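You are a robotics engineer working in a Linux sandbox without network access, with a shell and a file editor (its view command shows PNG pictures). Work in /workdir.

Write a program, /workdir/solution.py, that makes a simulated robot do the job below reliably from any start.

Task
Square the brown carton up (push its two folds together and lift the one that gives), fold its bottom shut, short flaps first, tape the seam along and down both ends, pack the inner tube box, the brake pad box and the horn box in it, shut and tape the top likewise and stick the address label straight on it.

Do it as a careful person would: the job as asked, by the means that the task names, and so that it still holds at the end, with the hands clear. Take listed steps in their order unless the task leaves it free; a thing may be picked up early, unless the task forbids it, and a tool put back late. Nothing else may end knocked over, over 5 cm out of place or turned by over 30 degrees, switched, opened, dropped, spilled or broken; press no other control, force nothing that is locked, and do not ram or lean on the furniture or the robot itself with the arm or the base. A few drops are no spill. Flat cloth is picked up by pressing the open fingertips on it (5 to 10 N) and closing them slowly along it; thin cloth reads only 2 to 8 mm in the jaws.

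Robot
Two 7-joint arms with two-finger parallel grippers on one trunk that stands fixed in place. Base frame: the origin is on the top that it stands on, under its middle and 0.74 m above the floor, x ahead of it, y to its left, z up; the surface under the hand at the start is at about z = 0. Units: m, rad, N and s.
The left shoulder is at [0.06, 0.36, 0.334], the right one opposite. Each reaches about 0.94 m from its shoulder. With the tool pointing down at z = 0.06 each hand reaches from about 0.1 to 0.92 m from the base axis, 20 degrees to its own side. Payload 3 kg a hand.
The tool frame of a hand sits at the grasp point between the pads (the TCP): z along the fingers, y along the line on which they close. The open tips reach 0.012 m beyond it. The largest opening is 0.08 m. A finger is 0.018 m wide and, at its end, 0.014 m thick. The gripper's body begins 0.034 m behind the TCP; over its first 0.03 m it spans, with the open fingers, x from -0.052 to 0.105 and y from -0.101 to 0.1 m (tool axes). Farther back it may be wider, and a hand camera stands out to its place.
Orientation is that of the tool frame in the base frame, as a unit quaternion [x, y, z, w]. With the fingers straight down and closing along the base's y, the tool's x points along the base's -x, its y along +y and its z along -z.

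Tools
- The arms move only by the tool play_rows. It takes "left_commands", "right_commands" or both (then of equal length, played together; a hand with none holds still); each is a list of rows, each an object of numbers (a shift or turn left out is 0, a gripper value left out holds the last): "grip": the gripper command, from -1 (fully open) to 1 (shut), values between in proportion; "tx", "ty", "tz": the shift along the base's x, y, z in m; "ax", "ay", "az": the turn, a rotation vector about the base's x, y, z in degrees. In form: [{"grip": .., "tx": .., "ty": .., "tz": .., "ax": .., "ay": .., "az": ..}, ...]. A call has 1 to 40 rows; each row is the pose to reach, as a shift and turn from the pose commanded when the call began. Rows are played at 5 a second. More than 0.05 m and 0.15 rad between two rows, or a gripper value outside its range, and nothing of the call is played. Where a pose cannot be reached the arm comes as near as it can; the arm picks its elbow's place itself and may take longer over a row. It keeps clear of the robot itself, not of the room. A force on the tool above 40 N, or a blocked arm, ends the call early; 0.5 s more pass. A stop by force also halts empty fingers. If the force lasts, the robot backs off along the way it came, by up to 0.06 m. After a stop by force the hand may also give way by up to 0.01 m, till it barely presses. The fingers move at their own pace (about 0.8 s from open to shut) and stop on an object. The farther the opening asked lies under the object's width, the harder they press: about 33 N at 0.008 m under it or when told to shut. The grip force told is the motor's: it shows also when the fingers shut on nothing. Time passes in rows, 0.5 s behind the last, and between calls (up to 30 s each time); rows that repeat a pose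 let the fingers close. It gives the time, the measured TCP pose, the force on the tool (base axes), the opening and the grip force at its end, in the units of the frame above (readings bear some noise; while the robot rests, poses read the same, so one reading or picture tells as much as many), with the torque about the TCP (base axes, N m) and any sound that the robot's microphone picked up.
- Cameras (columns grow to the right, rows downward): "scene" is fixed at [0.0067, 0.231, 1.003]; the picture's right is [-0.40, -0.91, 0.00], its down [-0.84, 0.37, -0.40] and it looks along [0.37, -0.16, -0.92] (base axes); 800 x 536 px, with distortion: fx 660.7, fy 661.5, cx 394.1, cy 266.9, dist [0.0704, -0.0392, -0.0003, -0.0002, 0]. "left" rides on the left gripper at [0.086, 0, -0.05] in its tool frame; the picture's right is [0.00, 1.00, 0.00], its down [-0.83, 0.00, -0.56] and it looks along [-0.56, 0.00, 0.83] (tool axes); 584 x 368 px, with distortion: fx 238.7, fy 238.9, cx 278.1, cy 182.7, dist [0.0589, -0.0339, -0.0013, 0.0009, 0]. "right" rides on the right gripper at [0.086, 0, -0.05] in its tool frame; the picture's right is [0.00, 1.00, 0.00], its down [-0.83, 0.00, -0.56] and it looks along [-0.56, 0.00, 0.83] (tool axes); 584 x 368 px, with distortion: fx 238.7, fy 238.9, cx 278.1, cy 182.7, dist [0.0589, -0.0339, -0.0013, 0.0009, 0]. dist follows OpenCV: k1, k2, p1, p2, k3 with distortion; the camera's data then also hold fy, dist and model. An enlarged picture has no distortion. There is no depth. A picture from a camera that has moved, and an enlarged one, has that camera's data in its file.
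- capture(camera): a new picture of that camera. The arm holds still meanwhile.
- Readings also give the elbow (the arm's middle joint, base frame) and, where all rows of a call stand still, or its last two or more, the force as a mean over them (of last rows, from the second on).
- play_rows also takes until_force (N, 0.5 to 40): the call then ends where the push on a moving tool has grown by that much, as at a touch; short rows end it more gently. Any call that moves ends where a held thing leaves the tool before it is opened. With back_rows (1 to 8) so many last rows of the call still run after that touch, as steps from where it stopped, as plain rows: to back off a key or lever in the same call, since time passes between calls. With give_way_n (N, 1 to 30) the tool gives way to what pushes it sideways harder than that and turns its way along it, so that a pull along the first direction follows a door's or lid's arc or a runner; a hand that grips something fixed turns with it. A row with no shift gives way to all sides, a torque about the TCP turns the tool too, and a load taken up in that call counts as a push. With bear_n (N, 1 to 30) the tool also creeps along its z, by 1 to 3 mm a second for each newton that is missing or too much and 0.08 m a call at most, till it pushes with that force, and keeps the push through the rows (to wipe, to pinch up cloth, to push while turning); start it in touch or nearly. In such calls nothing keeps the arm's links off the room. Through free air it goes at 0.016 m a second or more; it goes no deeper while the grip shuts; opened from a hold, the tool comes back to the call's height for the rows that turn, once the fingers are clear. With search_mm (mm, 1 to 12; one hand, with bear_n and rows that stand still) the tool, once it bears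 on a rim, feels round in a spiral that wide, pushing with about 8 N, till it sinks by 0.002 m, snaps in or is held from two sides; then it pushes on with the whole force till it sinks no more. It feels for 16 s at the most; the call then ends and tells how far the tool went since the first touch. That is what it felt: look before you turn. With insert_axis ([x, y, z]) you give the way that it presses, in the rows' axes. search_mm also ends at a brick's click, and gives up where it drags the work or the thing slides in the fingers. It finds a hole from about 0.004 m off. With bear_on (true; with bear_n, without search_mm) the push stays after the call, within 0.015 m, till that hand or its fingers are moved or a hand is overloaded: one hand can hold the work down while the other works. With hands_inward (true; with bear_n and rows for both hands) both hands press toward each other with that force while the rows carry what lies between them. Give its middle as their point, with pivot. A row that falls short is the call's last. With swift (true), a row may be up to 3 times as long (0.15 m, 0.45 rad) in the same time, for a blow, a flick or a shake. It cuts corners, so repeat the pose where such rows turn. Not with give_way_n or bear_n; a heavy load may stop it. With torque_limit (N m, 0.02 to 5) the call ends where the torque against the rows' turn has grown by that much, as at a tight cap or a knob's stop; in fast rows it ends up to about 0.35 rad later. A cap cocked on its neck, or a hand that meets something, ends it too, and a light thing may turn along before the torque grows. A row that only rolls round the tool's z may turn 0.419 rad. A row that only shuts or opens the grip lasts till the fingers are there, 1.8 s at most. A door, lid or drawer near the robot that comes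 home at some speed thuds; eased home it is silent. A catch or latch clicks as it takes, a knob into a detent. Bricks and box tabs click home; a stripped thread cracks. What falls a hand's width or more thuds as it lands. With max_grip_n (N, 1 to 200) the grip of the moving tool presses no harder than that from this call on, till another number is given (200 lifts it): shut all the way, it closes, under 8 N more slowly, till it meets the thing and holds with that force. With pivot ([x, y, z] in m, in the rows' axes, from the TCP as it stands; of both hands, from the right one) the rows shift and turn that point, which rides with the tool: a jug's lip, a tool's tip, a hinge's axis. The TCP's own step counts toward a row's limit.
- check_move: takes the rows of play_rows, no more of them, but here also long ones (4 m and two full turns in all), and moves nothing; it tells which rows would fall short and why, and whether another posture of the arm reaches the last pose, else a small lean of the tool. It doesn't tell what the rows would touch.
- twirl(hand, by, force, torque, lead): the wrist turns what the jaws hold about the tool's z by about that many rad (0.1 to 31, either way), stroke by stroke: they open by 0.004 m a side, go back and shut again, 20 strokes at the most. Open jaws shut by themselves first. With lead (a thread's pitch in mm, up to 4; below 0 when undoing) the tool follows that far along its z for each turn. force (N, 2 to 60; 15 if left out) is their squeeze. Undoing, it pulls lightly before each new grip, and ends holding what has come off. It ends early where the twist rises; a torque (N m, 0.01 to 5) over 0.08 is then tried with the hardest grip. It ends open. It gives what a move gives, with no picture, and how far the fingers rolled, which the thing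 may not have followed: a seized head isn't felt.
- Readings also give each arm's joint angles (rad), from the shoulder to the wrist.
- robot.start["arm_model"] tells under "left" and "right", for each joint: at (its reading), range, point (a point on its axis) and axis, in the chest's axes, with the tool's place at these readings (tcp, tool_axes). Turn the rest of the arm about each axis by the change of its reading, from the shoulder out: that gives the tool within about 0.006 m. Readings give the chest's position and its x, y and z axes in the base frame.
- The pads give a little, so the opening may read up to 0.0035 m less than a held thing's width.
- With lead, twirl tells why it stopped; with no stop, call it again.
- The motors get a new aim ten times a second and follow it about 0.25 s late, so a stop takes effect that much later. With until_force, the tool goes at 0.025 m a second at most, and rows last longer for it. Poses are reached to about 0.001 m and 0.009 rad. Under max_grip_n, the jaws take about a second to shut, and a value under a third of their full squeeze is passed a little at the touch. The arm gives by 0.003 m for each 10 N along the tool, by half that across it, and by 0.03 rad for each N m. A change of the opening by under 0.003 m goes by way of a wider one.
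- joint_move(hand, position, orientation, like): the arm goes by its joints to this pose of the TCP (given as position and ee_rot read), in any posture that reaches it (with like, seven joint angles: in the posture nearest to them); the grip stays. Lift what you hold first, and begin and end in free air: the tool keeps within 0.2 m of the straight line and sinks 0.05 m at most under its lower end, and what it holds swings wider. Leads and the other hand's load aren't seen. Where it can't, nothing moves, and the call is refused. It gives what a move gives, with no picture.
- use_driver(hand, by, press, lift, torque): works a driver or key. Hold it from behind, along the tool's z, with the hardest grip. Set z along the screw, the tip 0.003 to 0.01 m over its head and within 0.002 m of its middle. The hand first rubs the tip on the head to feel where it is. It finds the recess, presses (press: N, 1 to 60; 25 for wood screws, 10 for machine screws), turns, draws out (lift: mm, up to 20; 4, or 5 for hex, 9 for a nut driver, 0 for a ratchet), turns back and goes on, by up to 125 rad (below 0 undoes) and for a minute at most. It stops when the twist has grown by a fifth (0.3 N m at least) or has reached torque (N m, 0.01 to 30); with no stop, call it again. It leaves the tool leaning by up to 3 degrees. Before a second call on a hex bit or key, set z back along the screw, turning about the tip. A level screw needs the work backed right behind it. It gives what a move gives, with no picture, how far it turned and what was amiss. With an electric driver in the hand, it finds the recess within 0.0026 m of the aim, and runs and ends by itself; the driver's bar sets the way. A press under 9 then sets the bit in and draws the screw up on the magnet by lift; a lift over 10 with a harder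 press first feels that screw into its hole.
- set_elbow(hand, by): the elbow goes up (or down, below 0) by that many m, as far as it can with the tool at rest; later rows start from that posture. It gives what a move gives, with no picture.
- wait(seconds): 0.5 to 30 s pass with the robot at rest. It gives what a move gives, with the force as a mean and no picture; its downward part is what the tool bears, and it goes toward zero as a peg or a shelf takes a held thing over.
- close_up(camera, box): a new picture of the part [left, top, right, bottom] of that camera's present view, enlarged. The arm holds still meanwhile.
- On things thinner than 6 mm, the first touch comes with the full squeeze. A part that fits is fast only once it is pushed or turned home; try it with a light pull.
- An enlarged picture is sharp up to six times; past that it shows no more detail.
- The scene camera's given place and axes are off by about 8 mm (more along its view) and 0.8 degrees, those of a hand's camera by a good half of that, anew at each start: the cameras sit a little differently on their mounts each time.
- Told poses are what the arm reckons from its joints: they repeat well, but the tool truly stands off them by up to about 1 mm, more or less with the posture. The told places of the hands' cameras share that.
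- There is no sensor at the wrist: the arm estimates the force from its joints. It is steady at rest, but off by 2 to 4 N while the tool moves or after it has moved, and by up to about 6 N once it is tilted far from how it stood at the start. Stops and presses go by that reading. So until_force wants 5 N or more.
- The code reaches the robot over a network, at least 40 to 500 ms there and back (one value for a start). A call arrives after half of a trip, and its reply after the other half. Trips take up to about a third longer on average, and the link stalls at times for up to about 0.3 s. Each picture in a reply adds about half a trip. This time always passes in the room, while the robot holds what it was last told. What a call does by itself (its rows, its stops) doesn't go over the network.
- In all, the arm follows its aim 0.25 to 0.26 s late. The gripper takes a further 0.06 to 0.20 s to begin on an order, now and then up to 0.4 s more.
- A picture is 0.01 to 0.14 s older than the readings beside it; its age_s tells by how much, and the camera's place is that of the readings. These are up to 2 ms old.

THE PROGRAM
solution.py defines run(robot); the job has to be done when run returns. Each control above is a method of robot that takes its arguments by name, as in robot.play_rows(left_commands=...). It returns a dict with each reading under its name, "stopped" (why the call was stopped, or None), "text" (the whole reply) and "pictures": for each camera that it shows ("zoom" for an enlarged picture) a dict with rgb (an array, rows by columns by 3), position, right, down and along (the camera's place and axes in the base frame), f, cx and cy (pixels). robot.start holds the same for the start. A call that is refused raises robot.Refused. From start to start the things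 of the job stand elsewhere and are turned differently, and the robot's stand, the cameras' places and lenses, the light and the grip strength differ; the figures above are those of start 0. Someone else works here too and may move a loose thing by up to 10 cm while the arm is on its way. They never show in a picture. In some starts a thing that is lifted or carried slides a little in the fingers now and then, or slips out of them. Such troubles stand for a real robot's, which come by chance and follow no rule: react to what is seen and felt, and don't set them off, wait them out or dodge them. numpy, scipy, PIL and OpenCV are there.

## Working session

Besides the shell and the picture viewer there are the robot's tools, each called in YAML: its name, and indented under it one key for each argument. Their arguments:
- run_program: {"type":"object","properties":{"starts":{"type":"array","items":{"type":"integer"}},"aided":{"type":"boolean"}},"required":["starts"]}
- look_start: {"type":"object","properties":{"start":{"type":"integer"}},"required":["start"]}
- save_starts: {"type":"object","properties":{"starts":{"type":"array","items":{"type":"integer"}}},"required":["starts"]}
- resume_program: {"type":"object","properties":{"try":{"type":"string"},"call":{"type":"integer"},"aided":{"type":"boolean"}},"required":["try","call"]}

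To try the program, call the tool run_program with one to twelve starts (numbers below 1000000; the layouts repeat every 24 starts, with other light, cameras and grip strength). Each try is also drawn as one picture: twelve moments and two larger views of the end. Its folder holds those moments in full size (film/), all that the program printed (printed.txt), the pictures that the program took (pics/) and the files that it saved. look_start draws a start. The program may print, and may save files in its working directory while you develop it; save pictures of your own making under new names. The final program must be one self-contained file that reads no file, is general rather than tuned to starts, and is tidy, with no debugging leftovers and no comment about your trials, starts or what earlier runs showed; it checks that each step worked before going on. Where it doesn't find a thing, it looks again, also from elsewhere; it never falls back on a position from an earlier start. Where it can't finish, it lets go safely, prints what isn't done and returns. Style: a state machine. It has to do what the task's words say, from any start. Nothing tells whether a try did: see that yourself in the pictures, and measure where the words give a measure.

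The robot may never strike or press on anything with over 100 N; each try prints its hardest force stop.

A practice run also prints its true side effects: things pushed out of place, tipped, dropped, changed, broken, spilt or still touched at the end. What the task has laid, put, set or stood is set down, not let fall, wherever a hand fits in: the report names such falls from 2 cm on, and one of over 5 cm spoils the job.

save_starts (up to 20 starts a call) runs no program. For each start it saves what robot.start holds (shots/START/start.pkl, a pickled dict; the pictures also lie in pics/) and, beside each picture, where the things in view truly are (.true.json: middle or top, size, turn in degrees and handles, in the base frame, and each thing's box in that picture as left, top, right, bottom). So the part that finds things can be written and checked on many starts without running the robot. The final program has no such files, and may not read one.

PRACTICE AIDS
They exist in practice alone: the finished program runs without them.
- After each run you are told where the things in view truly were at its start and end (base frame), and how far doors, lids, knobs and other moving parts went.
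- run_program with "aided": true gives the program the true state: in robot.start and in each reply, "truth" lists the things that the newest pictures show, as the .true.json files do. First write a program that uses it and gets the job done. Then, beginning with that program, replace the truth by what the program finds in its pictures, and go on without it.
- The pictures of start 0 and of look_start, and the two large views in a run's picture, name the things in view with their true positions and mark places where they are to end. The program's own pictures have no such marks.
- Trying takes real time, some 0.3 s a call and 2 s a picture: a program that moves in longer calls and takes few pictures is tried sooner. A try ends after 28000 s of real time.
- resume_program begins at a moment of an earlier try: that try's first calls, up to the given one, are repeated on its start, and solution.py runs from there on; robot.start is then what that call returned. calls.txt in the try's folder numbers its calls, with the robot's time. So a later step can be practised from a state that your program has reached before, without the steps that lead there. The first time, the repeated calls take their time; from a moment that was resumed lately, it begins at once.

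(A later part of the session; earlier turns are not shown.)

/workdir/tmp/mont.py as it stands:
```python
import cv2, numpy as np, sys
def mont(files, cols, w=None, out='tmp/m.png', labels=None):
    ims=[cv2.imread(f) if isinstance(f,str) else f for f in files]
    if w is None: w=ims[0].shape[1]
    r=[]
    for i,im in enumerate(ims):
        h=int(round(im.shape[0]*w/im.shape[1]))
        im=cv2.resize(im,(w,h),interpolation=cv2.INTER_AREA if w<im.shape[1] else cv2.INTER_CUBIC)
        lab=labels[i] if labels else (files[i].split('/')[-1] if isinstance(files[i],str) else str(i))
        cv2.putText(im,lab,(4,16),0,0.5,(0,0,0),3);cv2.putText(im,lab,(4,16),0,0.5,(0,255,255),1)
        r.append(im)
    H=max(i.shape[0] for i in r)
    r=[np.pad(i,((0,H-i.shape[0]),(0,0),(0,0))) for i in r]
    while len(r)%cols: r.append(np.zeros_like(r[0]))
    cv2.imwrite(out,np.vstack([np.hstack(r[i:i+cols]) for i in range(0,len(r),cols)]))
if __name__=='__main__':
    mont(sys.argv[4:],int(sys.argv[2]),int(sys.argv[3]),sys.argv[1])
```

run_program:
  starts: [0,1,2,3,4,5,6,7,8,9,10,11]
  aided: true

```text
start 0: the program ran to its end; ended at 32 s after 18 calls; force stops 0; side effects: none; picture: runs/041_start0/film.png
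truly, at the start (base frame, m): brown carton middle [0.3, 0.043, 0.002], turned -80.0 degrees; inner tube box middle [0.253, 0.3, 0.025], turned 164.0 degrees; brown carton inside top [0.256, 0.035, 0.084], turned -80.0 degrees; brake pad box middle [0.31, 0.409, 0.015], turned 62.0 degrees; horn box middle [0.419, 0.382, 0.023], turned -165.0 degrees; address label middle [0.425, 0.265, 0.075], turned -91.0 degrees; carton leaflet middle [0.626, -0.042, 0.133], turned -92.0 degrees; brown carton back top flap middle [0.418, -0.098, 0.011], turned to 0.0 degrees (shut 90.0, open 0.0); brown carton front top flap middle [0.39, 0.059, 0.002], turned to 0.0 degrees (shut 90.0, open 0.0); brown carton left top flap middle [0.38, 0.093, 0.008], turned to 0.0 degrees (shut 90.0, open 0.0); label feeder middle [0.451, 0.265, 0.038], turned -91.0 degrees; brown carton back wall middle [0.329, -0.114, 0.011], turned to 178.0 degrees (shut 90.0, open 0.0); brown carton left wall middle [0.294, 0.078, 0.008], turned to 2.0 degrees (shut 90.0, open 0.0)
truly, at the end (base frame, m): brown carton middle [0.3, 0.043, 0.002], turned -80.0 degrees; inner tube box middle [0.253, 0.3, 0.025], turned 164.0 degrees; brown carton inside top [0.256, 0.035, 0.084], turned -80.0 degrees; brake pad box middle [0.31, 0.409, 0.015], turned 62.0 degrees; horn box middle [0.419, 0.382, 0.023], turned -165.0 degrees; address label middle [0.425, 0.265, 0.075], turned -91.0 degrees; brown carton left wall middle [0.294, 0.078, 0.008], turned to 2.0 degrees (shut 90.0, open 0.0); brown carton left bottom flap middle [0.208, 0.062, 0.008], turned to 0.0 degrees (shut 90.0, open 0.0); brown carton left top flap middle [0.38, 0.093, 0.008], turned to 0.0 degrees (shut 90.0, open 0.0); brown carton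 front bottom flap middle [0.21, 0.027, 0.002], turned to 0.0 degrees (shut 90.0, open 0.0); brown carton front top flap middle [0.39, 0.059, 0.002], turned to 0.0 degrees (shut 90.0, open 0.0); brown carton back wall middle [0.329, -0.114, 0.011], turned to 178.0 degrees (shut 90.0, open 0.0); brown carton back bottom flap middle [0.239, -0.13, 0.011], turned to 0.0 degrees (shut 90.0, open 0.0); brown carton back top flap middle [0.418, -0.098, 0.011], turned to 0.0 degrees (shut 90.0, open 0.0); brown carton right wall middle [0.335, -0.149, 0.005], turned to 2.0 degrees (shut 90.0, open 0.0); brown carton right top flap middle [0.421, -0.134, 0.005], turned to -0.0 degrees (shut 90.0, open 0.0)
truly, parts that move: brown carton back top flap turns from 90 (shut) to 0 (open) degrees: 0 at the start, 0 to 0 on the way, 0 at the end; brown carton front top flap turns from 90 (shut) to 0 (open) degrees: 0 at the start, 0 to 0 on the way, 0 at the end; brown carton left top flap turns from 90 (shut) to 0 (open) degrees: 0 at the start, 0 to 0 on the way, 0 at the end; brown carton back wall turns from 90 (shut) to 0 (open) degrees: 178 at the start, 178 to 178 on the way, 178 at the end; brown carton left wall turns from 90 (shut) to 0 (open) degrees: 2 at the start, 2 to 2 on the way, 2 at the end; brown carton right wall turns from 90 (shut) to 0 (open) degrees: 2 at the start, 2 to 2 on the way, 2 at the end; brown carton right top flap turns from 90 (shut) to 0 (open) degrees: -0 at the start, -0 to -0 on the way, -0 at the end; brown carton back bottom flap turns from 90 (shut) to 0 (open) degrees: 0 at the start, 0 to 0 on the way, 0 at the end

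start 1: the program ran to its end; ended at 41 s after 18 calls; force stops 0; side effects: none; picture: runs/041_start1/film.png
truly, at the start (base frame, m): brown carton middle [0.321, 0.049, 0.002], turned -82.0 degrees; inner tube box middle [0.195, 0.264, 0.025], turned 113.0 degrees; brown carton inside top [0.277, 0.042, 0.084], turned -82.0 degrees; brake pad box middle [0.259, 0.423, 0.015], turned -81.0 degrees; horn box middle [0.365, 0.388, 0.023], turned -123.0 degrees; address label middle [0.511, 0.208, 0.075], turned -72.0 degrees; carton leaflet middle [0.601, -0.149, 0.133], turned -87.0 degrees; red tape gun middle [0.312, -0.344, 0.029], turned -20.0 degrees; brown carton right top flap middle [0.436, -0.132, 0.005], turned to -0.0 degrees (shut 90.0, open 0.0); brown carton back top flap middle [0.434, -0.096, 0.011], turned to 0.0 degrees (shut 90.0, open 0.0); brown carton right wall middle [0.349, -0.144, 0.005], turned to 2.0 degrees (shut 90.0, open 0.0); label feeder middle [0.535, 0.216, 0.038], turned -72.0 degrees; brown carton back wall middle [0.344, -0.109, 0.011], turned to 178.0 degrees (shut 90.0, open 0.0); brown carton right bottom flap middle [0.262, -0.157, 0.005], turned to -0.0 degrees (shut 90.0, open 0.0)
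truly, at the end (base frame, m): inner tube box middle [0.195, 0.264, 0.025], turned 113.0 degrees; brown carton inside top [0.277, 0.042, 0.084], turned -82.0 degrees; brake pad box middle [0.259, 0.423, 0.015], turned -81.0 degrees; horn box middle [0.365, 0.388, 0.023], turned -123.0 degrees; address label middle [0.511, 0.208, 0.075], turned -72.0 degrees; brown carton left wall middle [0.316, 0.084, 0.008], turned to 2.0 degrees (shut 90.0, open 0.0); brown carton left bottom flap middle [0.23, 0.071, 0.008], turned to 0.0 degrees (shut 90.0, open 0.0); brown carton front bottom flap middle [0.231, 0.036, 0.002], turned to 0.0 degrees (shut 90.0, open 0.0); brown carton left top flap middle [0.403, 0.096, 0.008], turned to 0.0 degrees (shut 90.0, open 0.0); brown carton front top flap middle [0.412, 0.062, 0.002], turned to 0.0 degrees (shut 90.0, open 0.0); brown carton back wall middle [0.344, -0.109, 0.011], turned to 178.0 degrees (shut 90.0, open 0.0); brown carton back bottom flap middle [0.254, -0.122, 0.011], turned to 0.0 degrees (shut 90.0, open 0.0); brown carton back top flap middle [0.434, -0.096, 0.011], turned to 0.0 degrees (shut 90.0, open 0.0); brown carton right wall middle [0.349, -0.144, 0.005], turned to 2.0 degrees (shut 90.0, open 0.0); brown carton right bottom flap middle [0.262, -0.157, 0.005], turned to -0.0 degrees (shut 90.0, open 0.0); brown carton right top flap middle [0.436, -0.132, 0.005], turned to -0.0 degrees (shut 90.0, open 0.0)
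truly, parts that move: brown carton right top flap turns from 90 (shut) to 0 (open) degrees: -0 at the start, -0 to -0 on the way, -0 at the end; brown carton back top flap turns from 90 (shut) to 0 (open) degrees: 0 at the start, 0 to 0 on the way, 0 at the end; brown carton right wall turns from 90 (shut) to 0 (open) degrees: 2 at the start, 2 to 2 on the way, 2 at the end; brown carton back wall turns from 90 (shut) to 0 (open) degrees: 178 at the start, 178 to 178 on the way, 178 at the end; brown carton right bottom flap turns from 90 (shut) to 0 (open) degrees: -0 at the start, -0 to -0 on the way, -0 at the end; brown carton back bottom flap turns from 90 (shut) to 0 (open) degrees: 0 at the start, 0 to 0 on the way, 0 at the end; brown carton front top flap turns from 90 (shut) to 0 (open) degrees: 0 at the start, 0 to 0 on the way, 0 at the end; brown carton left top flap turns from 90 (shut) to 0 (open) degrees: 0 at the start, 0 to 0 on the way, 0 at the end

start 2: the program ran to its end; ended at 33 s after 18 calls; force stops 0; side effects: none; picture: runs/041_start2/film.png
truly, at the start (base frame, m): brown carton middle [0.301, 0.02, 0.002], turned -88.0 degrees; inner tube box middle [0.181, 0.215, 0.025], turned -145.0 degrees; brown carton inside top [0.257, 0.019, 0.084], turned -88.0 degrees; brake pad box middle [0.281, 0.458, 0.015], turned -141.0 degrees; horn box middle [0.319, 0.302, 0.023], turned -7.0 degrees; address label middle [0.489, 0.215, 0.075], turned -77.0 degrees; carton leaflet middle [0.636, -0.092, 0.133], turned -91.0 degrees; label feeder middle [0.514, 0.22, 0.038], turned -77.0 degrees; brown carton front top flap middle [0.392, 0.023, 0.002], turned to 0.0 degrees (shut 90.0, open 0.0); brown carton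 left top flap middle [0.388, 0.058, 0.008], turned to 0.0 degrees (shut 90.0, open 0.0); brown carton back top flap middle [0.397, -0.137, 0.011], turned to 0.0 degrees (shut 90.0, open 0.0)
truly, at the end (base frame, m): inner tube box middle [0.181, 0.215, 0.025], turned -145.0 degrees; brown carton inside top [0.257, 0.019, 0.084], turned -88.0 degrees; brake pad box middle [0.281, 0.458, 0.015], turned -141.0 degrees; horn box middle [0.319, 0.302, 0.023], turned -7.0 degrees; address label middle [0.489, 0.215, 0.075], turned -77.0 degrees; brown carton left wall middle [0.3, 0.055, 0.008], turned to 2.0 degrees (shut 90.0, open 0.0); brown carton left bottom flap middle [0.213, 0.053, 0.008], turned to 0.0 degrees (shut 90.0, open 0.0); brown carton left top flap middle [0.388, 0.058, 0.008], turned to 0.0 degrees (shut 90.0, open 0.0); brown carton front bottom flap middle [0.21, 0.018, 0.002], turned to 0.0 degrees (shut 90.0, open 0.0); brown carton front top flap middle [0.392, 0.023, 0.002], turned to 0.0 degrees (shut 90.0, open 0.0); brown carton back wall middle [0.306, -0.14, 0.011], turned to 178.0 degrees (shut 90.0, open 0.0); brown carton back bottom flap middle [0.214, -0.142, 0.011], turned to 0.0 degrees (shut 90.0, open 0.0); brown carton back top flap middle [0.397, -0.137, 0.011], turned to 0.0 degrees (shut 90.0, open 0.0); brown carton right wall middle [0.307, -0.175, 0.005], turned to 2.0 degrees (shut 90.0, open 0.0); brown carton right bottom flap middle [0.219, -0.177, 0.005], turned to -0.0 degrees (shut 90.0, open 0.0); label feeder middle [0.514, 0.22, 0.038], turned -77.0 degrees
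truly, parts that move: brown carton front top flap turns from 90 (shut) to 0 (open) degrees: 0 at the start, 0 to 0 on the way, 0 at the end; brown carton left top flap turns from 90 (shut) to 0 (open) degrees: 0 at the start, 0 to 0 on the way, 0 at the end; brown carton back top flap turns from 90 (shut) to 0 (open) degrees: 0 at the start, 0 to 0 on the way, 0 at the end; brown carton right wall turns from 90 (shut) to 0 (open) degrees: 2 at the start, 2 to 2 on the way, 2 at the end; brown carton back wall turns from 90 (shut) to 0 (open) degrees: 178 at the start, 178 to 178 on the way, 178 at the end; brown carton right bottom flap turns from 90 (shut) to 0 (open) degrees: -0 at the start, -0 to -0 on the way, -0 at the end; brown carton back bottom flap turns from 90 (shut) to 0 (open) degrees: 0 at the start, 0 to 0 on the way, 0 at the end; brown carton left wall turns from 90 (shut) to 0 (open) degrees: 2 at the start, 2 to 2 on the way, 2 at the end

start 3: the program ran to its end; ended at 37 s after 18 calls; force stops 0; side effects: none; picture: runs/041_start3/film.png
truly, at the start (base frame, m): brown carton middle [0.301, 0.057, 0.002], turned -88.0 degrees; inner tube box middle [0.275, 0.291, 0.025], turned 77.0 degrees; brown carton inside top [0.256, 0.055, 0.084], turned -88.0 degrees; brake pad box middle [0.27, 0.434, 0.015], turned 58.0 degrees; horn box middle [0.419, 0.413, 0.023], turned -41.0 degrees; address label middle [0.463, 0.234, 0.075], turned -89.0 degrees; carton leaflet middle [0.609, -0.172, 0.133], turned -89.0 degrees; brown carton front top flap middle [0.392, 0.06, 0.002], turned to 0.0 degrees (shut 90.0, open 0.0); brown carton back top flap middle [0.398, -0.099, 0.011], turned to 0.0 degrees (shut 90.0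, open 0.0); brown carton left top flap middle [0.387, 0.095, 0.008], turned to 0.0 degrees (shut 90.0, open 0.0); label feeder middle [0.489, 0.235, 0.038], turned -89.0 degrees; brown carton back wall middle [0.307, -0.103, 0.011], turned to 178.0 degrees (shut 90.0, open 0.0); brown carton left wall middle [0.299, 0.092, 0.008], turned to 2.0 degrees (shut 90.0, open 0.0)
truly, at the end (base frame, m): inner tube box middle [0.275, 0.291, 0.025], turned 77.0 degrees; brown carton inside top [0.256, 0.055, 0.084], turned -88.0 degrees; brake pad box middle [0.27, 0.434, 0.015], turned 58.0 degrees; horn box middle [0.419, 0.413, 0.023], turned -41.0 degrees; address label middle [0.463, 0.234, 0.075], turned -89.0 degrees; brown carton left wall middle [0.299, 0.092, 0.008], turned to 2.0 degrees (shut 90.0, open 0.0); brown carton left bottom flap middle [0.212, 0.089, 0.008], turned to 0.0 degrees (shut 90.0, open 0.0); brown carton front bottom flap middle [0.209, 0.053, 0.002], turned to 0.0 degrees (shut 90.0, open 0.0); brown carton left top flap middle [0.387, 0.095, 0.008], turned to 0.0 degrees (shut 90.0, open 0.0); brown carton front top flap middle [0.392, 0.06, 0.002], turned to 0.0 degrees (shut 90.0, open 0.0); brown carton back wall middle [0.307, -0.103, 0.011], turned to 178.0 degrees (shut 90.0, open 0.0); brown carton back bottom flap middle [0.215, -0.106, 0.011], turned to 0.0 degrees (shut 90.0, open 0.0); brown carton back top flap middle [0.398, -0.099, 0.011], turned to 0.0 degrees (shut 90.0, open 0.0); brown carton right wall middle [0.308, -0.138, 0.005], turned to 2.0 degrees (shut 90.0, open 0.0); brown carton right top flap middle [0.395, -0.135, 0.005], turned to -0.0 degrees (shut 90.0, open 0.0); label feeder middle [0.489, 0.235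, 0.038], turned -89.0 degrees
truly, parts that move: brown carton front top flap turns from 90 (shut) to 0 (open) degrees: 0 at the start, 0 to 0 on the way, 0 at the end; brown carton back top flap turns from 90 (shut) to 0 (open) degrees: 0 at the start, 0 to 0 on the way, 0 at the end; brown carton left top flap turns from 90 (shut) to 0 (open) degrees: 0 at the start, 0 to 0 on the way, 0 at the end; brown carton back wall turns from 90 (shut) to 0 (open) degrees: 178 at the start, 178 to 178 on the way, 178 at the end; brown carton left wall turns from 90 (shut) to 0 (open) degrees: 2 at the start, 2 to 2 on the way, 2 at the end; brown carton right top flap turns from 90 (shut) to 0 (open) degrees: -0 at the start, -0 to -0 on the way, -0 at the end; brown carton right wall turns from 90 (shut) to 0 (open) degrees: 2 at the start, 2 to 2 on the way, 2 at the end; brown carton back bottom flap turns from 90 (shut) to 0 (open) degrees: 0 at the start, 0 to 0 on the way, 0 at the end

start 4: the program ran to its end; ended at 34 s after 18 calls; force stops 0; side effects: none; picture: runs/041_start4/film.png
truly, at the start (base frame, m): inner tube box middle [0.199, 0.152, 0.025], turned 132.0 degrees; brown carton inside top [0.258, -0.122, 0.084], turned -96.0 degrees; brake pad box middle [0.33, 0.363, 0.015], turned 130.0 degrees; horn box middle [0.336, 0.226, 0.023], turned 101.0 degrees; address label middle [0.454, 0.222, 0.075], turned -63.0 degrees; carton leaflet middle [0.637, -0.193, 0.133], turned -91.0 degrees; label feeder middle [0.477, 0.234, 0.038], turned -63.0 degrees; brown carton left top flap middle [0.393, -0.102, 0.008], turned to 0.0 degrees (shut 90.0, open 0.0); brown carton front top flap middle [0.393, -0.137, 0.002],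 turned to 0.0 degrees (shut 90.0, open 0.0); brown carton back top flap middle [0.375, -0.296, 0.011], turned to 0.0 degrees (shut 90.0, open 0.0); brown carton left wall middle [0.306, -0.092, 0.008], turned to 2.0 degrees (shut 90.0, open 0.0); brown carton right top flap middle [0.367, -0.331, 0.005], turned to -0.0 degrees (shut 90.0, open 0.0); brown carton back wall middle [0.284, -0.286, 0.011], turned to 178.0 degrees (shut 90.0, open 0.0); brown carton right wall middle [0.28, -0.321, 0.005], turned to 2.0 degrees (shut 90.0, open 0.0); brown carton left bottom flap middle [0.219, -0.082, 0.008], turned to 0.0 degrees (shut 90.0, open 0.0); brown carton front bottom flap middle [0.211, -0.117, 0.002], turned to 0.0 degrees (shut 90.0, open 0.0)
truly, at the end (base frame, m): inner tube box middle [0.199, 0.152, 0.025], turned 132.0 degrees; brown carton inside top [0.258, -0.122, 0.084], turned -96.0 degrees; brake pad box middle [0.33, 0.363, 0.015], turned 130.0 degrees; horn box middle [0.336, 0.226, 0.023], turned 101.0 degrees; address label middle [0.454, 0.222, 0.075], turned -63.0 degrees; brown carton left wall middle [0.306, -0.092, 0.008], turned to 2.0 degrees (shut 90.0, open 0.0); brown carton left bottom flap middle [0.219, -0.082, 0.008], turned to 0.0 degrees (shut 90.0, open 0.0); brown carton left top flap middle [0.393, -0.102, 0.008], turned to 0.0 degrees (shut 90.0, open 0.0); brown carton front bottom flap middle [0.211, -0.117, 0.002], turned to 0.0 degrees (shut 90.0, open 0.0); red tape gun middle [0.346, -0.474, 0.029], turned -17.0 degrees; brown carton front top flap middle [0.393, -0.137, 0.002], turned to 0.0 degrees (shut 90.0, open 0.0); label feeder middle [0.477, 0.234, 0.038], turned -63.0 degrees
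truly, parts that move: brown carton left top flap turns from 90 (shut) to 0 (open) degrees: 0 at the start, 0 to 0 on the way, 0 at the end; brown carton front top flap turns from 90 (shut) to 0 (open) degrees: 0 at the start, 0 to 0 on the way, 0 at the end; brown carton back top flap turns from 90 (shut) to 0 (open) degrees: 0 at the start, 0 to 0 on the way, 0 at the end; brown carton left wall turns from 90 (shut) to 0 (open) degrees: 2 at the start, 2 to 2 on the way, 2 at the end; brown carton right top flap turns from 90 (shut) to 0 (open) degrees: -0 at the start, -0 to -0 on the way, -0 at the end; brown carton back wall turns from 90 (shut) to 0 (open) degrees: 178 at the start, 178 to 178 on the way, 178 at the end; brown carton right wall turns from 90 (shut) to 0 (open) degrees: 2 at the start, 2 to 2 on the way, 2 at the end; brown carton left bottom flap turns from 90 (shut) to 0 (open) degrees: 0 at the start, 0 to 0 on the way, 0 at the end

start 5: the program ran to its end; ended at 34 s after 18 calls; force stops 0; side effects: none; picture: runs/041_start5/film.png
truly, at the start (base frame, m): brown carton middle [0.291, 0.122, 0.002], turned -79.0 degrees; inner tube box middle [0.24, 0.324, 0.025], turned 150.0 degrees; brown carton inside top [0.247, 0.114, 0.084], turned -79.0 degrees; brake pad box middle [0.348, 0.327, 0.015], turned -76.0 degrees; horn box middle [0.428, 0.47, 0.023], turned 77.0 degrees; address label middle [0.441, 0.33, 0.075], turned -98.0 degrees; carton leaflet middle [0.575, -0.06, 0.133], turned -91.0 degrees; brown carton back top flap middle [0.411, -0.017, 0.011], turned to 0.0 degrees (shut 90.0, open 0.0); brown carton front top flap middle [0.38, 0.14, 0.002], turned to 0.0 degrees (shut 90.0, open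 0.0); brown carton left top flap middle [0.37, 0.174, 0.008], turned to 0.0 degrees (shut 90.0, open 0.0); brown carton back wall middle [0.322, -0.035, 0.011], turned to 178.0 degrees (shut 90.0, open 0.0); label feeder middle [0.466, 0.326, 0.038], turned -98.0 degrees; brown carton left wall middle [0.284, 0.157, 0.008], turned to 2.0 degrees (shut 90.0, open 0.0); brown carton back bottom flap middle [0.232, -0.052, 0.011], turned to 0.0 degrees (shut 90.0, open 0.0); brown carton front bottom flap middle [0.201, 0.104, 0.002], turned to 0.0 degrees (shut 90.0, open 0.0); brown carton left bottom flap middle [0.198, 0.14, 0.008], turned to 0.0 degrees (shut 90.0, open 0.0)
truly, at the end (base frame, m): inner tube box middle [0.24, 0.324, 0.025], turned 150.0 degrees; brown carton inside top [0.247, 0.114, 0.084], turned -79.0 degrees; brake pad box middle [0.348, 0.327, 0.015], turned -76.0 degrees; horn box middle [0.428, 0.47, 0.023], turned 77.0 degrees; address label middle [0.441, 0.33, 0.075], turned -98.0 degrees; brown carton back wall middle [0.322, -0.035, 0.011], turned to 178.0 degrees (shut 90.0, open 0.0); brown carton left wall middle [0.284, 0.157, 0.008], turned to 2.0 degrees (shut 90.0, open 0.0); brown carton back bottom flap middle [0.232, -0.052, 0.011], turned to 0.0 degrees (shut 90.0, open 0.0); brown carton front bottom flap middle [0.201, 0.104, 0.002], turned to 0.0 degrees (shut 90.0, open 0.0); brown carton left bottom flap middle [0.198, 0.14, 0.008], turned to 0.0 degrees (shut 90.0, open 0.0); brown carton back top flap middle [0.411, -0.017, 0.011], turned to 0.0 degrees (shut 90.0, open 0.0); brown carton right wall middle [0.329, -0.069, 0.005], turned to 2.0 degrees (shut 90.0, open 0.0); brown carton front top flap middle [0.38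, 0.14, 0.002], turned to 0.0 degrees (shut 90.0, open 0.0); brown carton left top flap middle [0.37, 0.174, 0.008], turned to 0.0 degrees (shut 90.0, open 0.0); brown carton right top flap middle [0.414, -0.052, 0.005], turned to -0.0 degrees (shut 90.0, open 0.0); carton leaflet middle [0.575, -0.06, 0.133], turned -91.0 degrees
truly, parts that move: brown carton back top flap turns from 90 (shut) to 0 (open) degrees: 0 at the start, 0 to 0 on the way, 0 at the end; brown carton front top flap turns from 90 (shut) to 0 (open) degrees: 0 at the start, 0 to 0 on the way, 0 at the end; brown carton left top flap turns from 90 (shut) to 0 (open) degrees: 0 at the start, 0 to 0 on the way, 0 at the end; brown carton back wall turns from 90 (shut) to 0 (open) degrees: 178 at the start, 178 to 178 on the way, 178 at the end; brown carton left wall turns from 90 (shut) to 0 (open) degrees: 2 at the start, 2 to 2 on the way, 2 at the end; brown carton back bottom flap turns from 90 (shut) to 0 (open) degrees: 0 at the start, 0 to 0 on the way, 0 at the end; brown carton front bottom flap turns from 90 (shut) to 0 (open) degrees: 0 at the start, 0 to 0 on the way, 0 at the end; brown carton left bottom flap turns from 90 (shut) to 0 (open) degrees: 0 at the start, 0 to 0 on the way, 0 at the end

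start 6: the program ran to its end; ended at 35 s after 18 calls; force stops 0; side effects: none; picture: runs/041_start6/film.png
truly, at the start (base frame, m): brown carton middle [0.251, 0.003, 0.002], turned -105.0 degrees; inner tube box middle [0.26, 0.239, 0.025], turned 161.0 degrees; brown carton inside top [0.208, 0.015, 0.084], turned -105.0 degrees; brake pad box middle [0.363, 0.412, 0.015], turned -118.0 degrees; horn box middle [0.228, 0.341, 0.023], turned -3.0 degrees; address label middle [0.378, 0.245, 0.075], turned -90.0 degrees; carton leaflet middle [0.636, -0.12, 0.133], turned -90.0 degrees; label feeder middle [0.404, 0.245, 0.038], turned -90.0 degrees; brown carton left top flap middle [0.345, 0.014, 0.008], turned to 0.0 degrees (shut 90.0, open 0.0); brown carton front top flap middle [0.34, -0.02, 0.002], turned to 0.0 degrees (shut 90.0, open 0.0); brown carton left wall middle [0.261, 0.037, 0.008], turned to 2.0 degrees (shut 90.0, open 0.0)
truly, at the end (base frame, m): inner tube box middle [0.26, 0.239, 0.025], turned 161.0 degrees; brown carton inside top [0.208, 0.015, 0.084], turned -105.0 degrees; brake pad box middle [0.363, 0.412, 0.015], turned -118.0 degrees; horn box middle [0.228, 0.341, 0.023], turned -3.0 degrees; address label middle [0.378, 0.245, 0.075], turned -90.0 degrees; brown carton left wall middle [0.261, 0.037, 0.008], turned to 2.0 degrees (shut 90.0, open 0.0); brown carton left top flap middle [0.345, 0.014, 0.008], turned to 0.0 degrees (shut 90.0, open 0.0); brown carton front top flap middle [0.34, -0.02, 0.002], turned to 0.0 degrees (shut 90.0, open 0.0); brown carton left bottom flap middle [0.176, 0.06, 0.008], turned to 0.0 degrees (shut 90.0, open 0.0); brown carton front bottom flap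 middle [0.163, 0.027, 0.002], turned to 0.0 degrees (shut 90.0, open 0.0); label feeder middle [0.404, 0.245, 0.038], turned -90.0 degrees; brown carton back wall middle [0.21, -0.151, 0.011], turned to 178.0 degrees (shut 90.0, open 0.0); brown carton back top flap middle [0.298, -0.175, 0.011], turned to 0.0 degrees (shut 90.0, open 0.0); brown carton back bottom flap middle [0.122, -0.127, 0.011], turned to 0.0 degrees (shut 90.0, open 0.0); brown carton right wall middle [0.201, -0.185, 0.005], turned to 2.0 degrees (shut 90.0, open 0.0); brown carton right top flap middle [0.285, -0.208, 0.005], turned to -0.0 degrees (shut 90.0, open 0.0)
truly, parts that move: brown carton left top flap turns from 90 (shut) to 0 (open) degrees: 0 at the start, 0 to 0 on the way, 0 at the end; brown carton front top flap turns from 90 (shut) to 0 (open) degrees: 0 at the start, 0 to 0 on the way, 0 at the end; brown carton left wall turns from 90 (shut) to 0 (open) degrees: 2 at the start, 2 to 2 on the way, 2 at the end; brown carton right top flap turns from 90 (shut) to 0 (open) degrees: -0 at the start, -0 to -0 on the way, -0 at the end; brown carton back top flap turns from 90 (shut) to 0 (open) degrees: 0 at the start, 0 to 0 on the way, 0 at the end; brown carton right wall turns from 90 (shut) to 0 (open) degrees: 2 at the start, 2 to 2 on the way, 2 at the end; brown carton back wall turns from 90 (shut) to 0 (open) degrees: 178 at the start, 178 to 178 on the way, 178 at the end; brown carton back bottom flap turns from 90 (shut) to 0 (open) degrees: 0 at the start, 0 to 0 on the way, 0 at the end

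start 7: the program ran to its end; ended at 40 s after 18 calls; force stops 0; side effects: none; picture: runs/041_start7/film.png
truly, at the start (base frame, m): brown carton middle [0.301, 0.015, 0.002], turned -71.0 degrees; inner tube box middle [0.198, 0.25, 0.025], turned 152.0 degrees; brown carton inside top [0.259, 0.0, 0.084], turned -71.0 degrees; brake pad box middle [0.255, 0.413, 0.015], turned 88.0 degrees; horn box middle [0.332, 0.244, 0.023], turned 73.0 degrees; address label middle [0.507, 0.202, 0.075], turned -74.0 degrees; carton leaflet middle [0.625, -0.106, 0.133], turned -84.0 degrees; brown carton back top flap middle [0.439, -0.107, 0.011], turned to 0.0 degrees (shut 90.0, open 0.0); label feeder middle [0.532, 0.209, 0.038], turned -74.0 degrees; brown carton front top flap middle [0.388, 0.044, 0.002], turned to 0.0 degrees (shut 90.0, open 0.0); brown carton left top flap middle [0.373, 0.076, 0.008], turned to 0.0 degrees (shut 90.0, open 0.0); brown carton back wall middle [0.353, -0.137, 0.011], turned to 178.0 degrees (shut 90.0, open 0.0)
truly, at the end (base frame, m): inner tube box middle [0.198, 0.25, 0.025], turned 152.0 degrees; brown carton inside top [0.259, 0.0, 0.084], turned -71.0 degrees; brake pad box middle [0.255, 0.413, 0.015], turned 88.0 degrees; horn box middle [0.332, 0.244, 0.023], turned 73.0 degrees; address label middle [0.507, 0.202, 0.075], turned -74.0 degrees; brown carton left wall middle [0.29, 0.048, 0.008], turned to 2.0 degrees (shut 90.0, open 0.0); brown carton left bottom flap middle [0.207, 0.02, 0.008], turned to 0.0 degrees (shut 90.0, open 0.0); brown carton left top flap middle [0.373, 0.076, 0.008], turned to 0.0 degrees (shut 90.0, open 0.0); brown carton front bottom flap middle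 [0.215, -0.015, 0.002], turned to 0.0 degrees (shut 90.0, open 0.0); brown carton front top flap middle [0.388, 0.044, 0.002], turned to 0.0 degrees (shut 90.0, open 0.0); brown carton back wall middle [0.353, -0.137, 0.011], turned to 178.0 degrees (shut 90.0, open 0.0); brown carton back bottom flap middle [0.266, -0.166, 0.011], turned to 0.0 degrees (shut 90.0, open 0.0); brown carton back top flap middle [0.439, -0.107, 0.011], turned to 0.0 degrees (shut 90.0, open 0.0); brown carton right wall middle [0.364, -0.17, 0.005], turned to 2.0 degrees (shut 90.0, open 0.0); brown carton right bottom flap middle [0.281, -0.198, 0.005], turned to -0.0 degrees (shut 90.0, open 0.0); brown carton right top flap middle [0.447, -0.142, 0.005], turned to -0.0 degrees (shut 90.0, open 0.0)
truly, parts that move: brown carton back top flap turns from 90 (shut) to 0 (open) degrees: 0 at the start, 0 to 0 on the way, 0 at the end; brown carton front top flap turns from 90 (shut) to 0 (open) degrees: 0 at the start, 0 to 0 on the way, 0 at the end; brown carton left top flap turns from 90 (shut) to 0 (open) degrees: 0 at the start, 0 to 0 on the way, 0 at the end; brown carton back wall turns from 90 (shut) to 0 (open) degrees: 178 at the start, 178 to 178 on the way, 178 at the end; brown carton back bottom flap turns from 90 (shut) to 0 (open) degrees: 0 at the start, 0 to 0 on the way, 0 at the end; brown carton left wall turns from 90 (shut) to 0 (open) degrees: 2 at the start, 2 to 2 on the way, 2 at the end; brown carton front bottom flap turns from 90 (shut) to 0 (open) degrees: 0 at the start, 0 to 0 on the way, 0 at the end; brown carton left bottom flap turns from 90 (shut) to 0 (open) degrees: 0 at the start, 0 to 0 on the way, 0 at the end

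start 8: the program ran to its end; ended at 35 s after 18 calls; force stops 0; side effects: none; picture: runs/041_start8/film.png
truly, at the start (base frame, m): brown carton middle [0.249, 0.019, 0.002], turned -67.0 degrees; inner tube box middle [0.426, 0.428, 0.025], turned -132.0 degrees; brown carton inside top [0.208, 0.001, 0.084], turned -67.0 degrees; brake pad box middle [0.339, 0.255, 0.015], turned 108.0 degrees; horn box middle [0.196, 0.266, 0.023], turned 44.0 degrees; address label middle [0.454, 0.256, 0.075], turned -96.0 degrees; carton leaflet middle [0.631, -0.044, 0.133], turned -89.0 degrees; label feeder middle [0.48, 0.254, 0.038], turned -96.0 degrees; brown carton back top flap middle [0.396, -0.092, 0.011], turned to 0.0 degrees (shut 90.0, open 0.0); brown carton front top flap middle [0.333, 0.055, 0.002], turned to 0.0 degrees (shut 90.0, open 0.0); brown carton left top flap middle [0.315, 0.086, 0.008], turned to 0.0 degrees (shut 90.0, open 0.0); brown carton back wall middle [0.312, -0.128, 0.011], turned to 178.0 degrees (shut 90.0, open 0.0); brown carton left wall middle [0.235, 0.051, 0.008], turned to 2.0 degrees (shut 90.0, open 0.0)
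truly, at the end (base frame, m): inner tube box middle [0.426, 0.428, 0.025], turned -132.0 degrees; brown carton inside top [0.208, 0.001, 0.084], turned -67.0 degrees; brake pad box middle [0.339, 0.255, 0.015], turned 108.0 degrees; horn box middle [0.196, 0.266, 0.023], turned 44.0 degrees; address label middle [0.454, 0.256, 0.075], turned -96.0 degrees; brown carton left top flap middle [0.315, 0.086, 0.008], turned to 0.0 degrees (shut 90.0, open 0.0); brown carton left wall middle [0.235, 0.051, 0.008], turned to 2.0 degrees (shut 90.0, open 0.0); brown carton front top flap middle [0.333, 0.055, 0.002], turned to 0.0 degrees (shut 90.0, open 0.0); brown carton left bottom flap middle [0.154, 0.017, 0.008], turned to 0.0 degrees (shut 90.0, open 0.0); brown carton front bottom flap middle [0.165, -0.017, 0.002], turned to 0.0 degrees (shut 90.0, open 0.0); brown carton back top flap middle [0.396, -0.092, 0.011], turned to 0.0 degrees (shut 90.0, open 0.0); brown carton back wall middle [0.312, -0.128, 0.011], turned to 178.0 degrees (shut 90.0, open 0.0); brown carton right top flap middle [0.406, -0.126, 0.005], turned to -0.0 degrees (shut 90.0, open 0.0); brown carton back bottom flap middle [0.228, -0.164, 0.011], turned to 0.0 degrees (shut 90.0, open 0.0); brown carton right wall middle [0.326, -0.16, 0.005], turned to 2.0 degrees (shut 90.0, open 0.0); label feeder middle [0.48, 0.254, 0.038], turned -96.0 degrees
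truly, parts that move: brown carton back top flap turns from 90 (shut) to 0 (open) degrees: 0 at the start, 0 to 0 on the way, 0 at the end; brown carton front top flap turns from 90 (shut) to 0 (open) degrees: 0 at the start, 0 to 0 on the way, 0 at the end; brown carton left top flap turns from 90 (shut) to 0 (open) degrees: 0 at the start, 0 to 0 on the way, 0 at the end; brown carton back wall turns from 90 (shut) to 0 (open) degrees: 178 at the start, 178 to 178 on the way, 178 at the end; brown carton left wall turns from 90 (shut) to 0 (open) degrees: 2 at the start, 2 to 2 on the way, 2 at the end; brown carton back bottom flap turns from 90 (shut) to 0 (open) degrees: 0 at the start, 0 to 0 on the way, 0 at the end; brown carton right wall turns from 90 (shut) to 0 (open) degrees: 2 at the start, 2 to 2 on the way, 2 at the end; brown carton front bottom flap turns from 90 (shut) to 0 (open) degrees: 0 at the start, 0 to 0 on the way, 0 at the end

start 9: the program ran to its end; ended at 35 s after 18 calls; force stops 0; side effects: none; picture: runs/041_start9/film.png
truly, at the start (base frame, m): brown carton middle [0.274, 0.002, 0.002], turned -95.0 degrees; inner tube box middle [0.166, 0.228, 0.025], turned -87.0 degrees; brown carton inside top [0.23, 0.006, 0.084], turned -95.0 degrees; brake pad box middle [0.299, 0.239, 0.015], turned -68.0 degrees; horn box middle [0.369, 0.428, 0.023], turned 175.0 degrees; address label middle [0.469, 0.287, 0.075], turned -112.0 degrees; carton leaflet middle [0.593, -0.046, 0.133], turned -89.0 degrees; label feeder middle [0.493, 0.277, 0.038], turned -112.0 degrees; brown carton left top flap middle [0.364, 0.03, 0.008], turned to 0.0 degrees (shut 90.0, open 0.0); brown carton front top flap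 middle [0.365, -0.006, 0.002], turned to 0.0 degrees (shut 90.0, open 0.0); brown carton back top flap middle [0.352, -0.165, 0.011], turned to 0.0 degrees (shut 90.0, open 0.0); brown carton left wall middle [0.277, 0.037, 0.008], turned to 2.0 degrees (shut 90.0, open 0.0)
truly, at the end (base frame, m): inner tube box middle [0.166, 0.228, 0.025], turned -87.0 degrees; brown carton inside top [0.23, 0.006, 0.084], turned -95.0 degrees; brake pad box middle [0.299, 0.239, 0.015], turned -68.0 degrees; horn box middle [0.369, 0.428, 0.023], turned 175.0 degrees; address label middle [0.469, 0.287, 0.075], turned -112.0 degrees; brown carton left wall middle [0.277, 0.037, 0.008], turned to 2.0 degrees (shut 90.0, open 0.0); brown carton left top flap middle [0.364, 0.03, 0.008], turned to 0.0 degrees (shut 90.0, open 0.0); brown carton left bottom flap middle [0.19, 0.044, 0.008], turned to 0.0 degrees (shut 90.0, open 0.0); brown carton front top flap middle [0.365, -0.006, 0.002], turned to 0.0 degrees (shut 90.0, open 0.0); brown carton front bottom flap middle [0.183, 0.009, 0.002], turned to 0.0 degrees (shut 90.0, open 0.0); brown carton back wall middle [0.261, -0.157, 0.011], turned to 178.0 degrees (shut 90.0, open 0.0); brown carton back top flap middle [0.352, -0.165, 0.011], turned to 0.0 degrees (shut 90.0, open 0.0); carton leaflet middle [0.593, -0.046, 0.133], turned -89.0 degrees; brown carton back bottom flap middle [0.17, -0.15, 0.011], turned to 0.0 degrees (shut 90.0, open 0.0); red tape gun middle [0.386, -0.38, 0.029], turned 0.0 degrees; brown carton right top flap middle [0.345, -0.2, 0.005], turned to -0.0 degrees (shut 90.0, open 0.0)
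truly, parts that move: brown carton left top flap turns from 90 (shut) to 0 (open) degrees: 0 at the start, 0 to 0 on the way, 0 at the end; brown carton front top flap turns from 90 (shut) to 0 (open) degrees: 0 at the start, 0 to 0 on the way, 0 at the end; brown carton back top flap turns from 90 (shut) to 0 (open) degrees: 0 at the start, 0 to 0 on the way, 0 at the end; brown carton left wall turns from 90 (shut) to 0 (open) degrees: 2 at the start, 2 to 2 on the way, 2 at the end; brown carton back wall turns from 90 (shut) to 0 (open) degrees: 178 at the start, 178 to 178 on the way, 178 at the end; brown carton back bottom flap turns from 90 (shut) to 0 (open) degrees: 0 at the start, 0 to 0 on the way, 0 at the end; brown carton front bottom flap turns from 90 (shut) to 0 (open) degrees: 0 at the start, 0 to 0 on the way, 0 at the end; brown carton left bottom flap turns from 90 (shut) to 0 (open) degrees: 0 at the start, 0 to 0 on the way, 0 at the end

start 10: the program ran to its end; ended at 38 s after 19 calls; force stops 0; side effects: none; picture: runs/041_start10/film.png
truly, at the start (base frame, m): brown carton middle [0.275, 0.25, 0.002], turned -75.0 degrees; inner tube box middle [0.397, 0.621, 0.025], turned 35.0 degrees; brown carton inside top [0.232, 0.239, 0.084], turned -75.0 degrees; brake pad box middle [0.128, 0.59, 0.015], turned -128.0 degrees; horn box middle [0.249, 0.434, 0.023], turned -35.0 degrees; address label middle [0.48, 0.462, 0.075], turned -103.0 degrees; carton leaflet middle [0.602, 0.119, 0.133], turned -96.0 degrees; brown carton back top flap middle [0.405, 0.119, 0.011], turned to 0.0 degrees (shut 90.0, open 0.0); brown carton back wall middle [0.317, 0.096, 0.011], turned to 178.0 degrees (shut 90.0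, open 0.0); brown carton front top flap middle [0.364, 0.274, 0.002], turned to 0.0 degrees (shut 90.0, open 0.0); red tape gun middle [0.371, -0.185, 0.029], turned 1.0 degrees; brown carton left top flap middle [0.351, 0.307, 0.008], turned to 0.0 degrees (shut 90.0, open 0.0); brown carton right bottom flap middle [0.241, 0.039, 0.005], turned to -0.0 degrees (shut 90.0, open 0.0); brown carton back bottom flap middle [0.228, 0.072, 0.011], turned to 0.0 degrees (shut 90.0, open 0.0); brown carton left wall middle [0.266, 0.284, 0.008], turned to 2.0 degrees (shut 90.0, open 0.0); label feeder middle [0.505, 0.456, 0.038], turned -103.0 degrees
truly, at the end (base frame, m): inner tube box middle [0.397, 0.621, 0.025], turned 35.0 degrees; brown carton inside top [0.232, 0.239, 0.084], turned -75.0 degrees; brake pad box middle [0.128, 0.59, 0.015], turned -128.0 degrees; horn box middle [0.249, 0.434, 0.023], turned -35.0 degrees; address label middle [0.48, 0.462, 0.075], turned -103.0 degrees; brown carton back wall middle [0.317, 0.096, 0.011], turned to 178.0 degrees (shut 90.0, open 0.0); brown carton back bottom flap middle [0.228, 0.072, 0.011], turned to 0.0 degrees (shut 90.0, open 0.0); brown carton right wall middle [0.326, 0.062, 0.005], turned to 2.0 degrees (shut 90.0, open 0.0); brown carton right bottom flap middle [0.241, 0.039, 0.005], turned to -0.0 degrees (shut 90.0, open 0.0); brown carton back top flap middle [0.405, 0.119, 0.011], turned to 0.0 degrees (shut 90.0, open 0.0); brown carton right top flap middle [0.41, 0.084, 0.005], turned to -0.0 degrees (shut 90.0, open 0.0); brown carton front bottom flap middle [0.187, 0.227, 0.002], turned to 0.0 degrees (shut 90.0, open 0.0); red tape gun middle [0.371, -0.185, 0.029], turned 1.0 degrees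; carton leaflet middle [0.602, 0.119, 0.133], turned -96.0 degrees; brown carton left wall middle [0.266, 0.284, 0.008], turned to 2.0 degrees (shut 90.0, open 0.0); brown carton left bottom flap middle [0.182, 0.262, 0.008], turned to 0.0 degrees (shut 90.0, open 0.0)
truly, parts that move: brown carton back top flap turns from 90 (shut) to 0 (open) degrees: 0 at the start, 0 to 0 on the way, 0 at the end; brown carton back wall turns from 90 (shut) to 0 (open) degrees: 178 at the start, 178 to 178 on the way, 178 at the end; brown carton front top flap turns from 90 (shut) to 0 (open) degrees: 0 at the start, 0 to 0 on the way, 0 at the end; brown carton left top flap turns from 90 (shut) to 0 (open) degrees: 0 at the start, 0 to 0 on the way, 0 at the end; brown carton right bottom flap turns from 90 (shut) to 0 (open) degrees: -0 at the start, -0 to -0 on the way, -0 at the end; brown carton back bottom flap turns from 90 (shut) to 0 (open) degrees: 0 at the start, 0 to 0 on the way, 0 at the end; brown carton left wall turns from 90 (shut) to 0 (open) degrees: 2 at the start, 2 to 2 on the way, 2 at the end; brown carton right wall turns from 90 (shut) to 0 (open) degrees: 2 at the start, 2 to 2 on the way, 2 at the end

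start 11: the program ran to its end; ended at 36 s after 18 calls; force stops 0; side effects: none; picture: runs/041_start11/film.png
truly, at the start (base frame, m): brown carton middle [0.221, 0.217, 0.002], turned -106.0 degrees; inner tube box middle [0.224, 0.443, 0.025], turned -64.0 degrees; brown carton inside top [0.178, 0.229, 0.084], turned -106.0 degrees; brake pad box middle [0.403, 0.58, 0.015], turned -33.0 degrees; horn box middle [0.352, 0.445, 0.023], turned 123.0 degrees; address label middle [0.489, 0.432, 0.075], turned -89.0 degrees; carton leaflet middle [0.585, 0.028, 0.133], turned -101.0 degrees; label feeder middle [0.515, 0.432, 0.038], turned -89.0 degrees; brown carton front top flap middle [0.309, 0.192, 0.002], turned to 0.0 degrees (shut 90.0, open 0.0); brown carton left top flap middle [0.315, 0.227, 0.008], turned to 0.0 degrees (shut 90.0, open 0.0); brown carton back top flap middle [0.266, 0.038, 0.011], turned to 0.0 degrees (shut 90.0, open 0.0); brown carton right top flap middle [0.252, 0.005, 0.005], turned to -0.0 degrees (shut 90.0, open 0.0); brown carton left wall middle [0.231, 0.251, 0.008], turned to 2.0 degrees (shut 90.0, open 0.0); brown carton back wall middle [0.178, 0.063, 0.011], turned to 178.0 degrees (shut 90.0, open 0.0)
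truly, at the end (base frame, m): inner tube box middle [0.224, 0.443, 0.025], turned -64.0 degrees; brown carton inside top [0.178, 0.229, 0.084], turned -106.0 degrees; brake pad box middle [0.403, 0.58, 0.015], turned -33.0 degrees; horn box middle [0.352, 0.445, 0.023], turned 123.0 degrees; address label middle [0.489, 0.432, 0.075], turned -89.0 degrees; brown carton back top flap middle [0.266, 0.038, 0.011], turned to 0.0 degrees (shut 90.0, open 0.0); brown carton right top flap middle [0.252, 0.005, 0.005], turned to -0.0 degrees (shut 90.0, open 0.0); brown carton back wall middle [0.178, 0.063, 0.011], turned to 178.0 degrees (shut 90.0, open 0.0); brown carton right wall middle [0.168, 0.029, 0.005], turned to 2.0 degrees (shut 90.0, open 0.0); brown carton front top flap middle [0.309, 0.192, 0.002], turned to 0.0 degrees (shut 90.0, open 0.0); brown carton left top flap middle [0.315, 0.227, 0.008], turned to 0.0 degrees (shut 90.0, open 0.0); carton leaflet middle [0.585, 0.028, 0.133], turned -101.0 degrees; brown carton back bottom flap middle [0.09, 0.088, 0.011], turned to 0.0 degrees (shut 90.0, open 0.0); red tape gun middle [0.246, -0.181, 0.029], turned -17.0 degrees; brown carton left wall middle [0.231, 0.251, 0.008], turned to 2.0 degrees (shut 90.0, open 0.0); brown carton right bottom flap middle [0.084, 0.053, 0.005], turned to -0.0 degrees (shut 90.0, open 0.0)
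truly, parts that move: brown carton front top flap turns from 90 (shut) to 0 (open) degrees: 0 at the start, 0 to 0 on the way, 0 at the end; brown carton left top flap turns from 90 (shut) to 0 (open) degrees: 0 at the start, 0 to 0 on the way, 0 at the end; brown carton back top flap turns from 90 (shut) to 0 (open) degrees: 0 at the start, 0 to 0 on the way, 0 at the end; brown carton right top flap turns from 90 (shut) to 0 (open) degrees: -0 at the start, -0 to -0 on the way, -0 at the end; brown carton left wall turns from 90 (shut) to 0 (open) degrees: 2 at the start, 2 to 2 on the way, 2 at the end; brown carton back wall turns from 90 (shut) to 0 (open) degrees: 178 at the start, 178 to 178 on the way, 178 at the end; brown carton right wall turns from 90 (shut) to 0 (open) degrees: 2 at the start, 2 to 2 on the way, 2 at the end; brown carton right bottom flap turns from 90 (shut) to 0 (open) degrees: -0 at the start, -0 to -0 on the way, -0 at the end
```

```bash
cd /workdir; ls runs/041_start0 runs/041_start0/pics; python3 tmp/mont.py tmp/a.png 4 480 $(ls runs/041_start0/pics/*.png | grep -v 000_) $(ls runs/041_start10/pics/*.png | grep -v 000_)
```

```text
runs/041_start0:
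calls.txt
film
film.png
log.pkl
pics
printed.txt
solution.py

runs/041_start0/pics:
000_left.json
000_left.png
000_right.json
000_right.png
000_scene.json
000_scene.png
003_right.json
003_right.png
006_right.json
006_right.png
008_right.json
008_right.png
011_right.json
011_right.png
013_left.json
013_left.png
016_left.json
016_left.png
018_left.json
018_left.png
022_left.json
022_left.png
```

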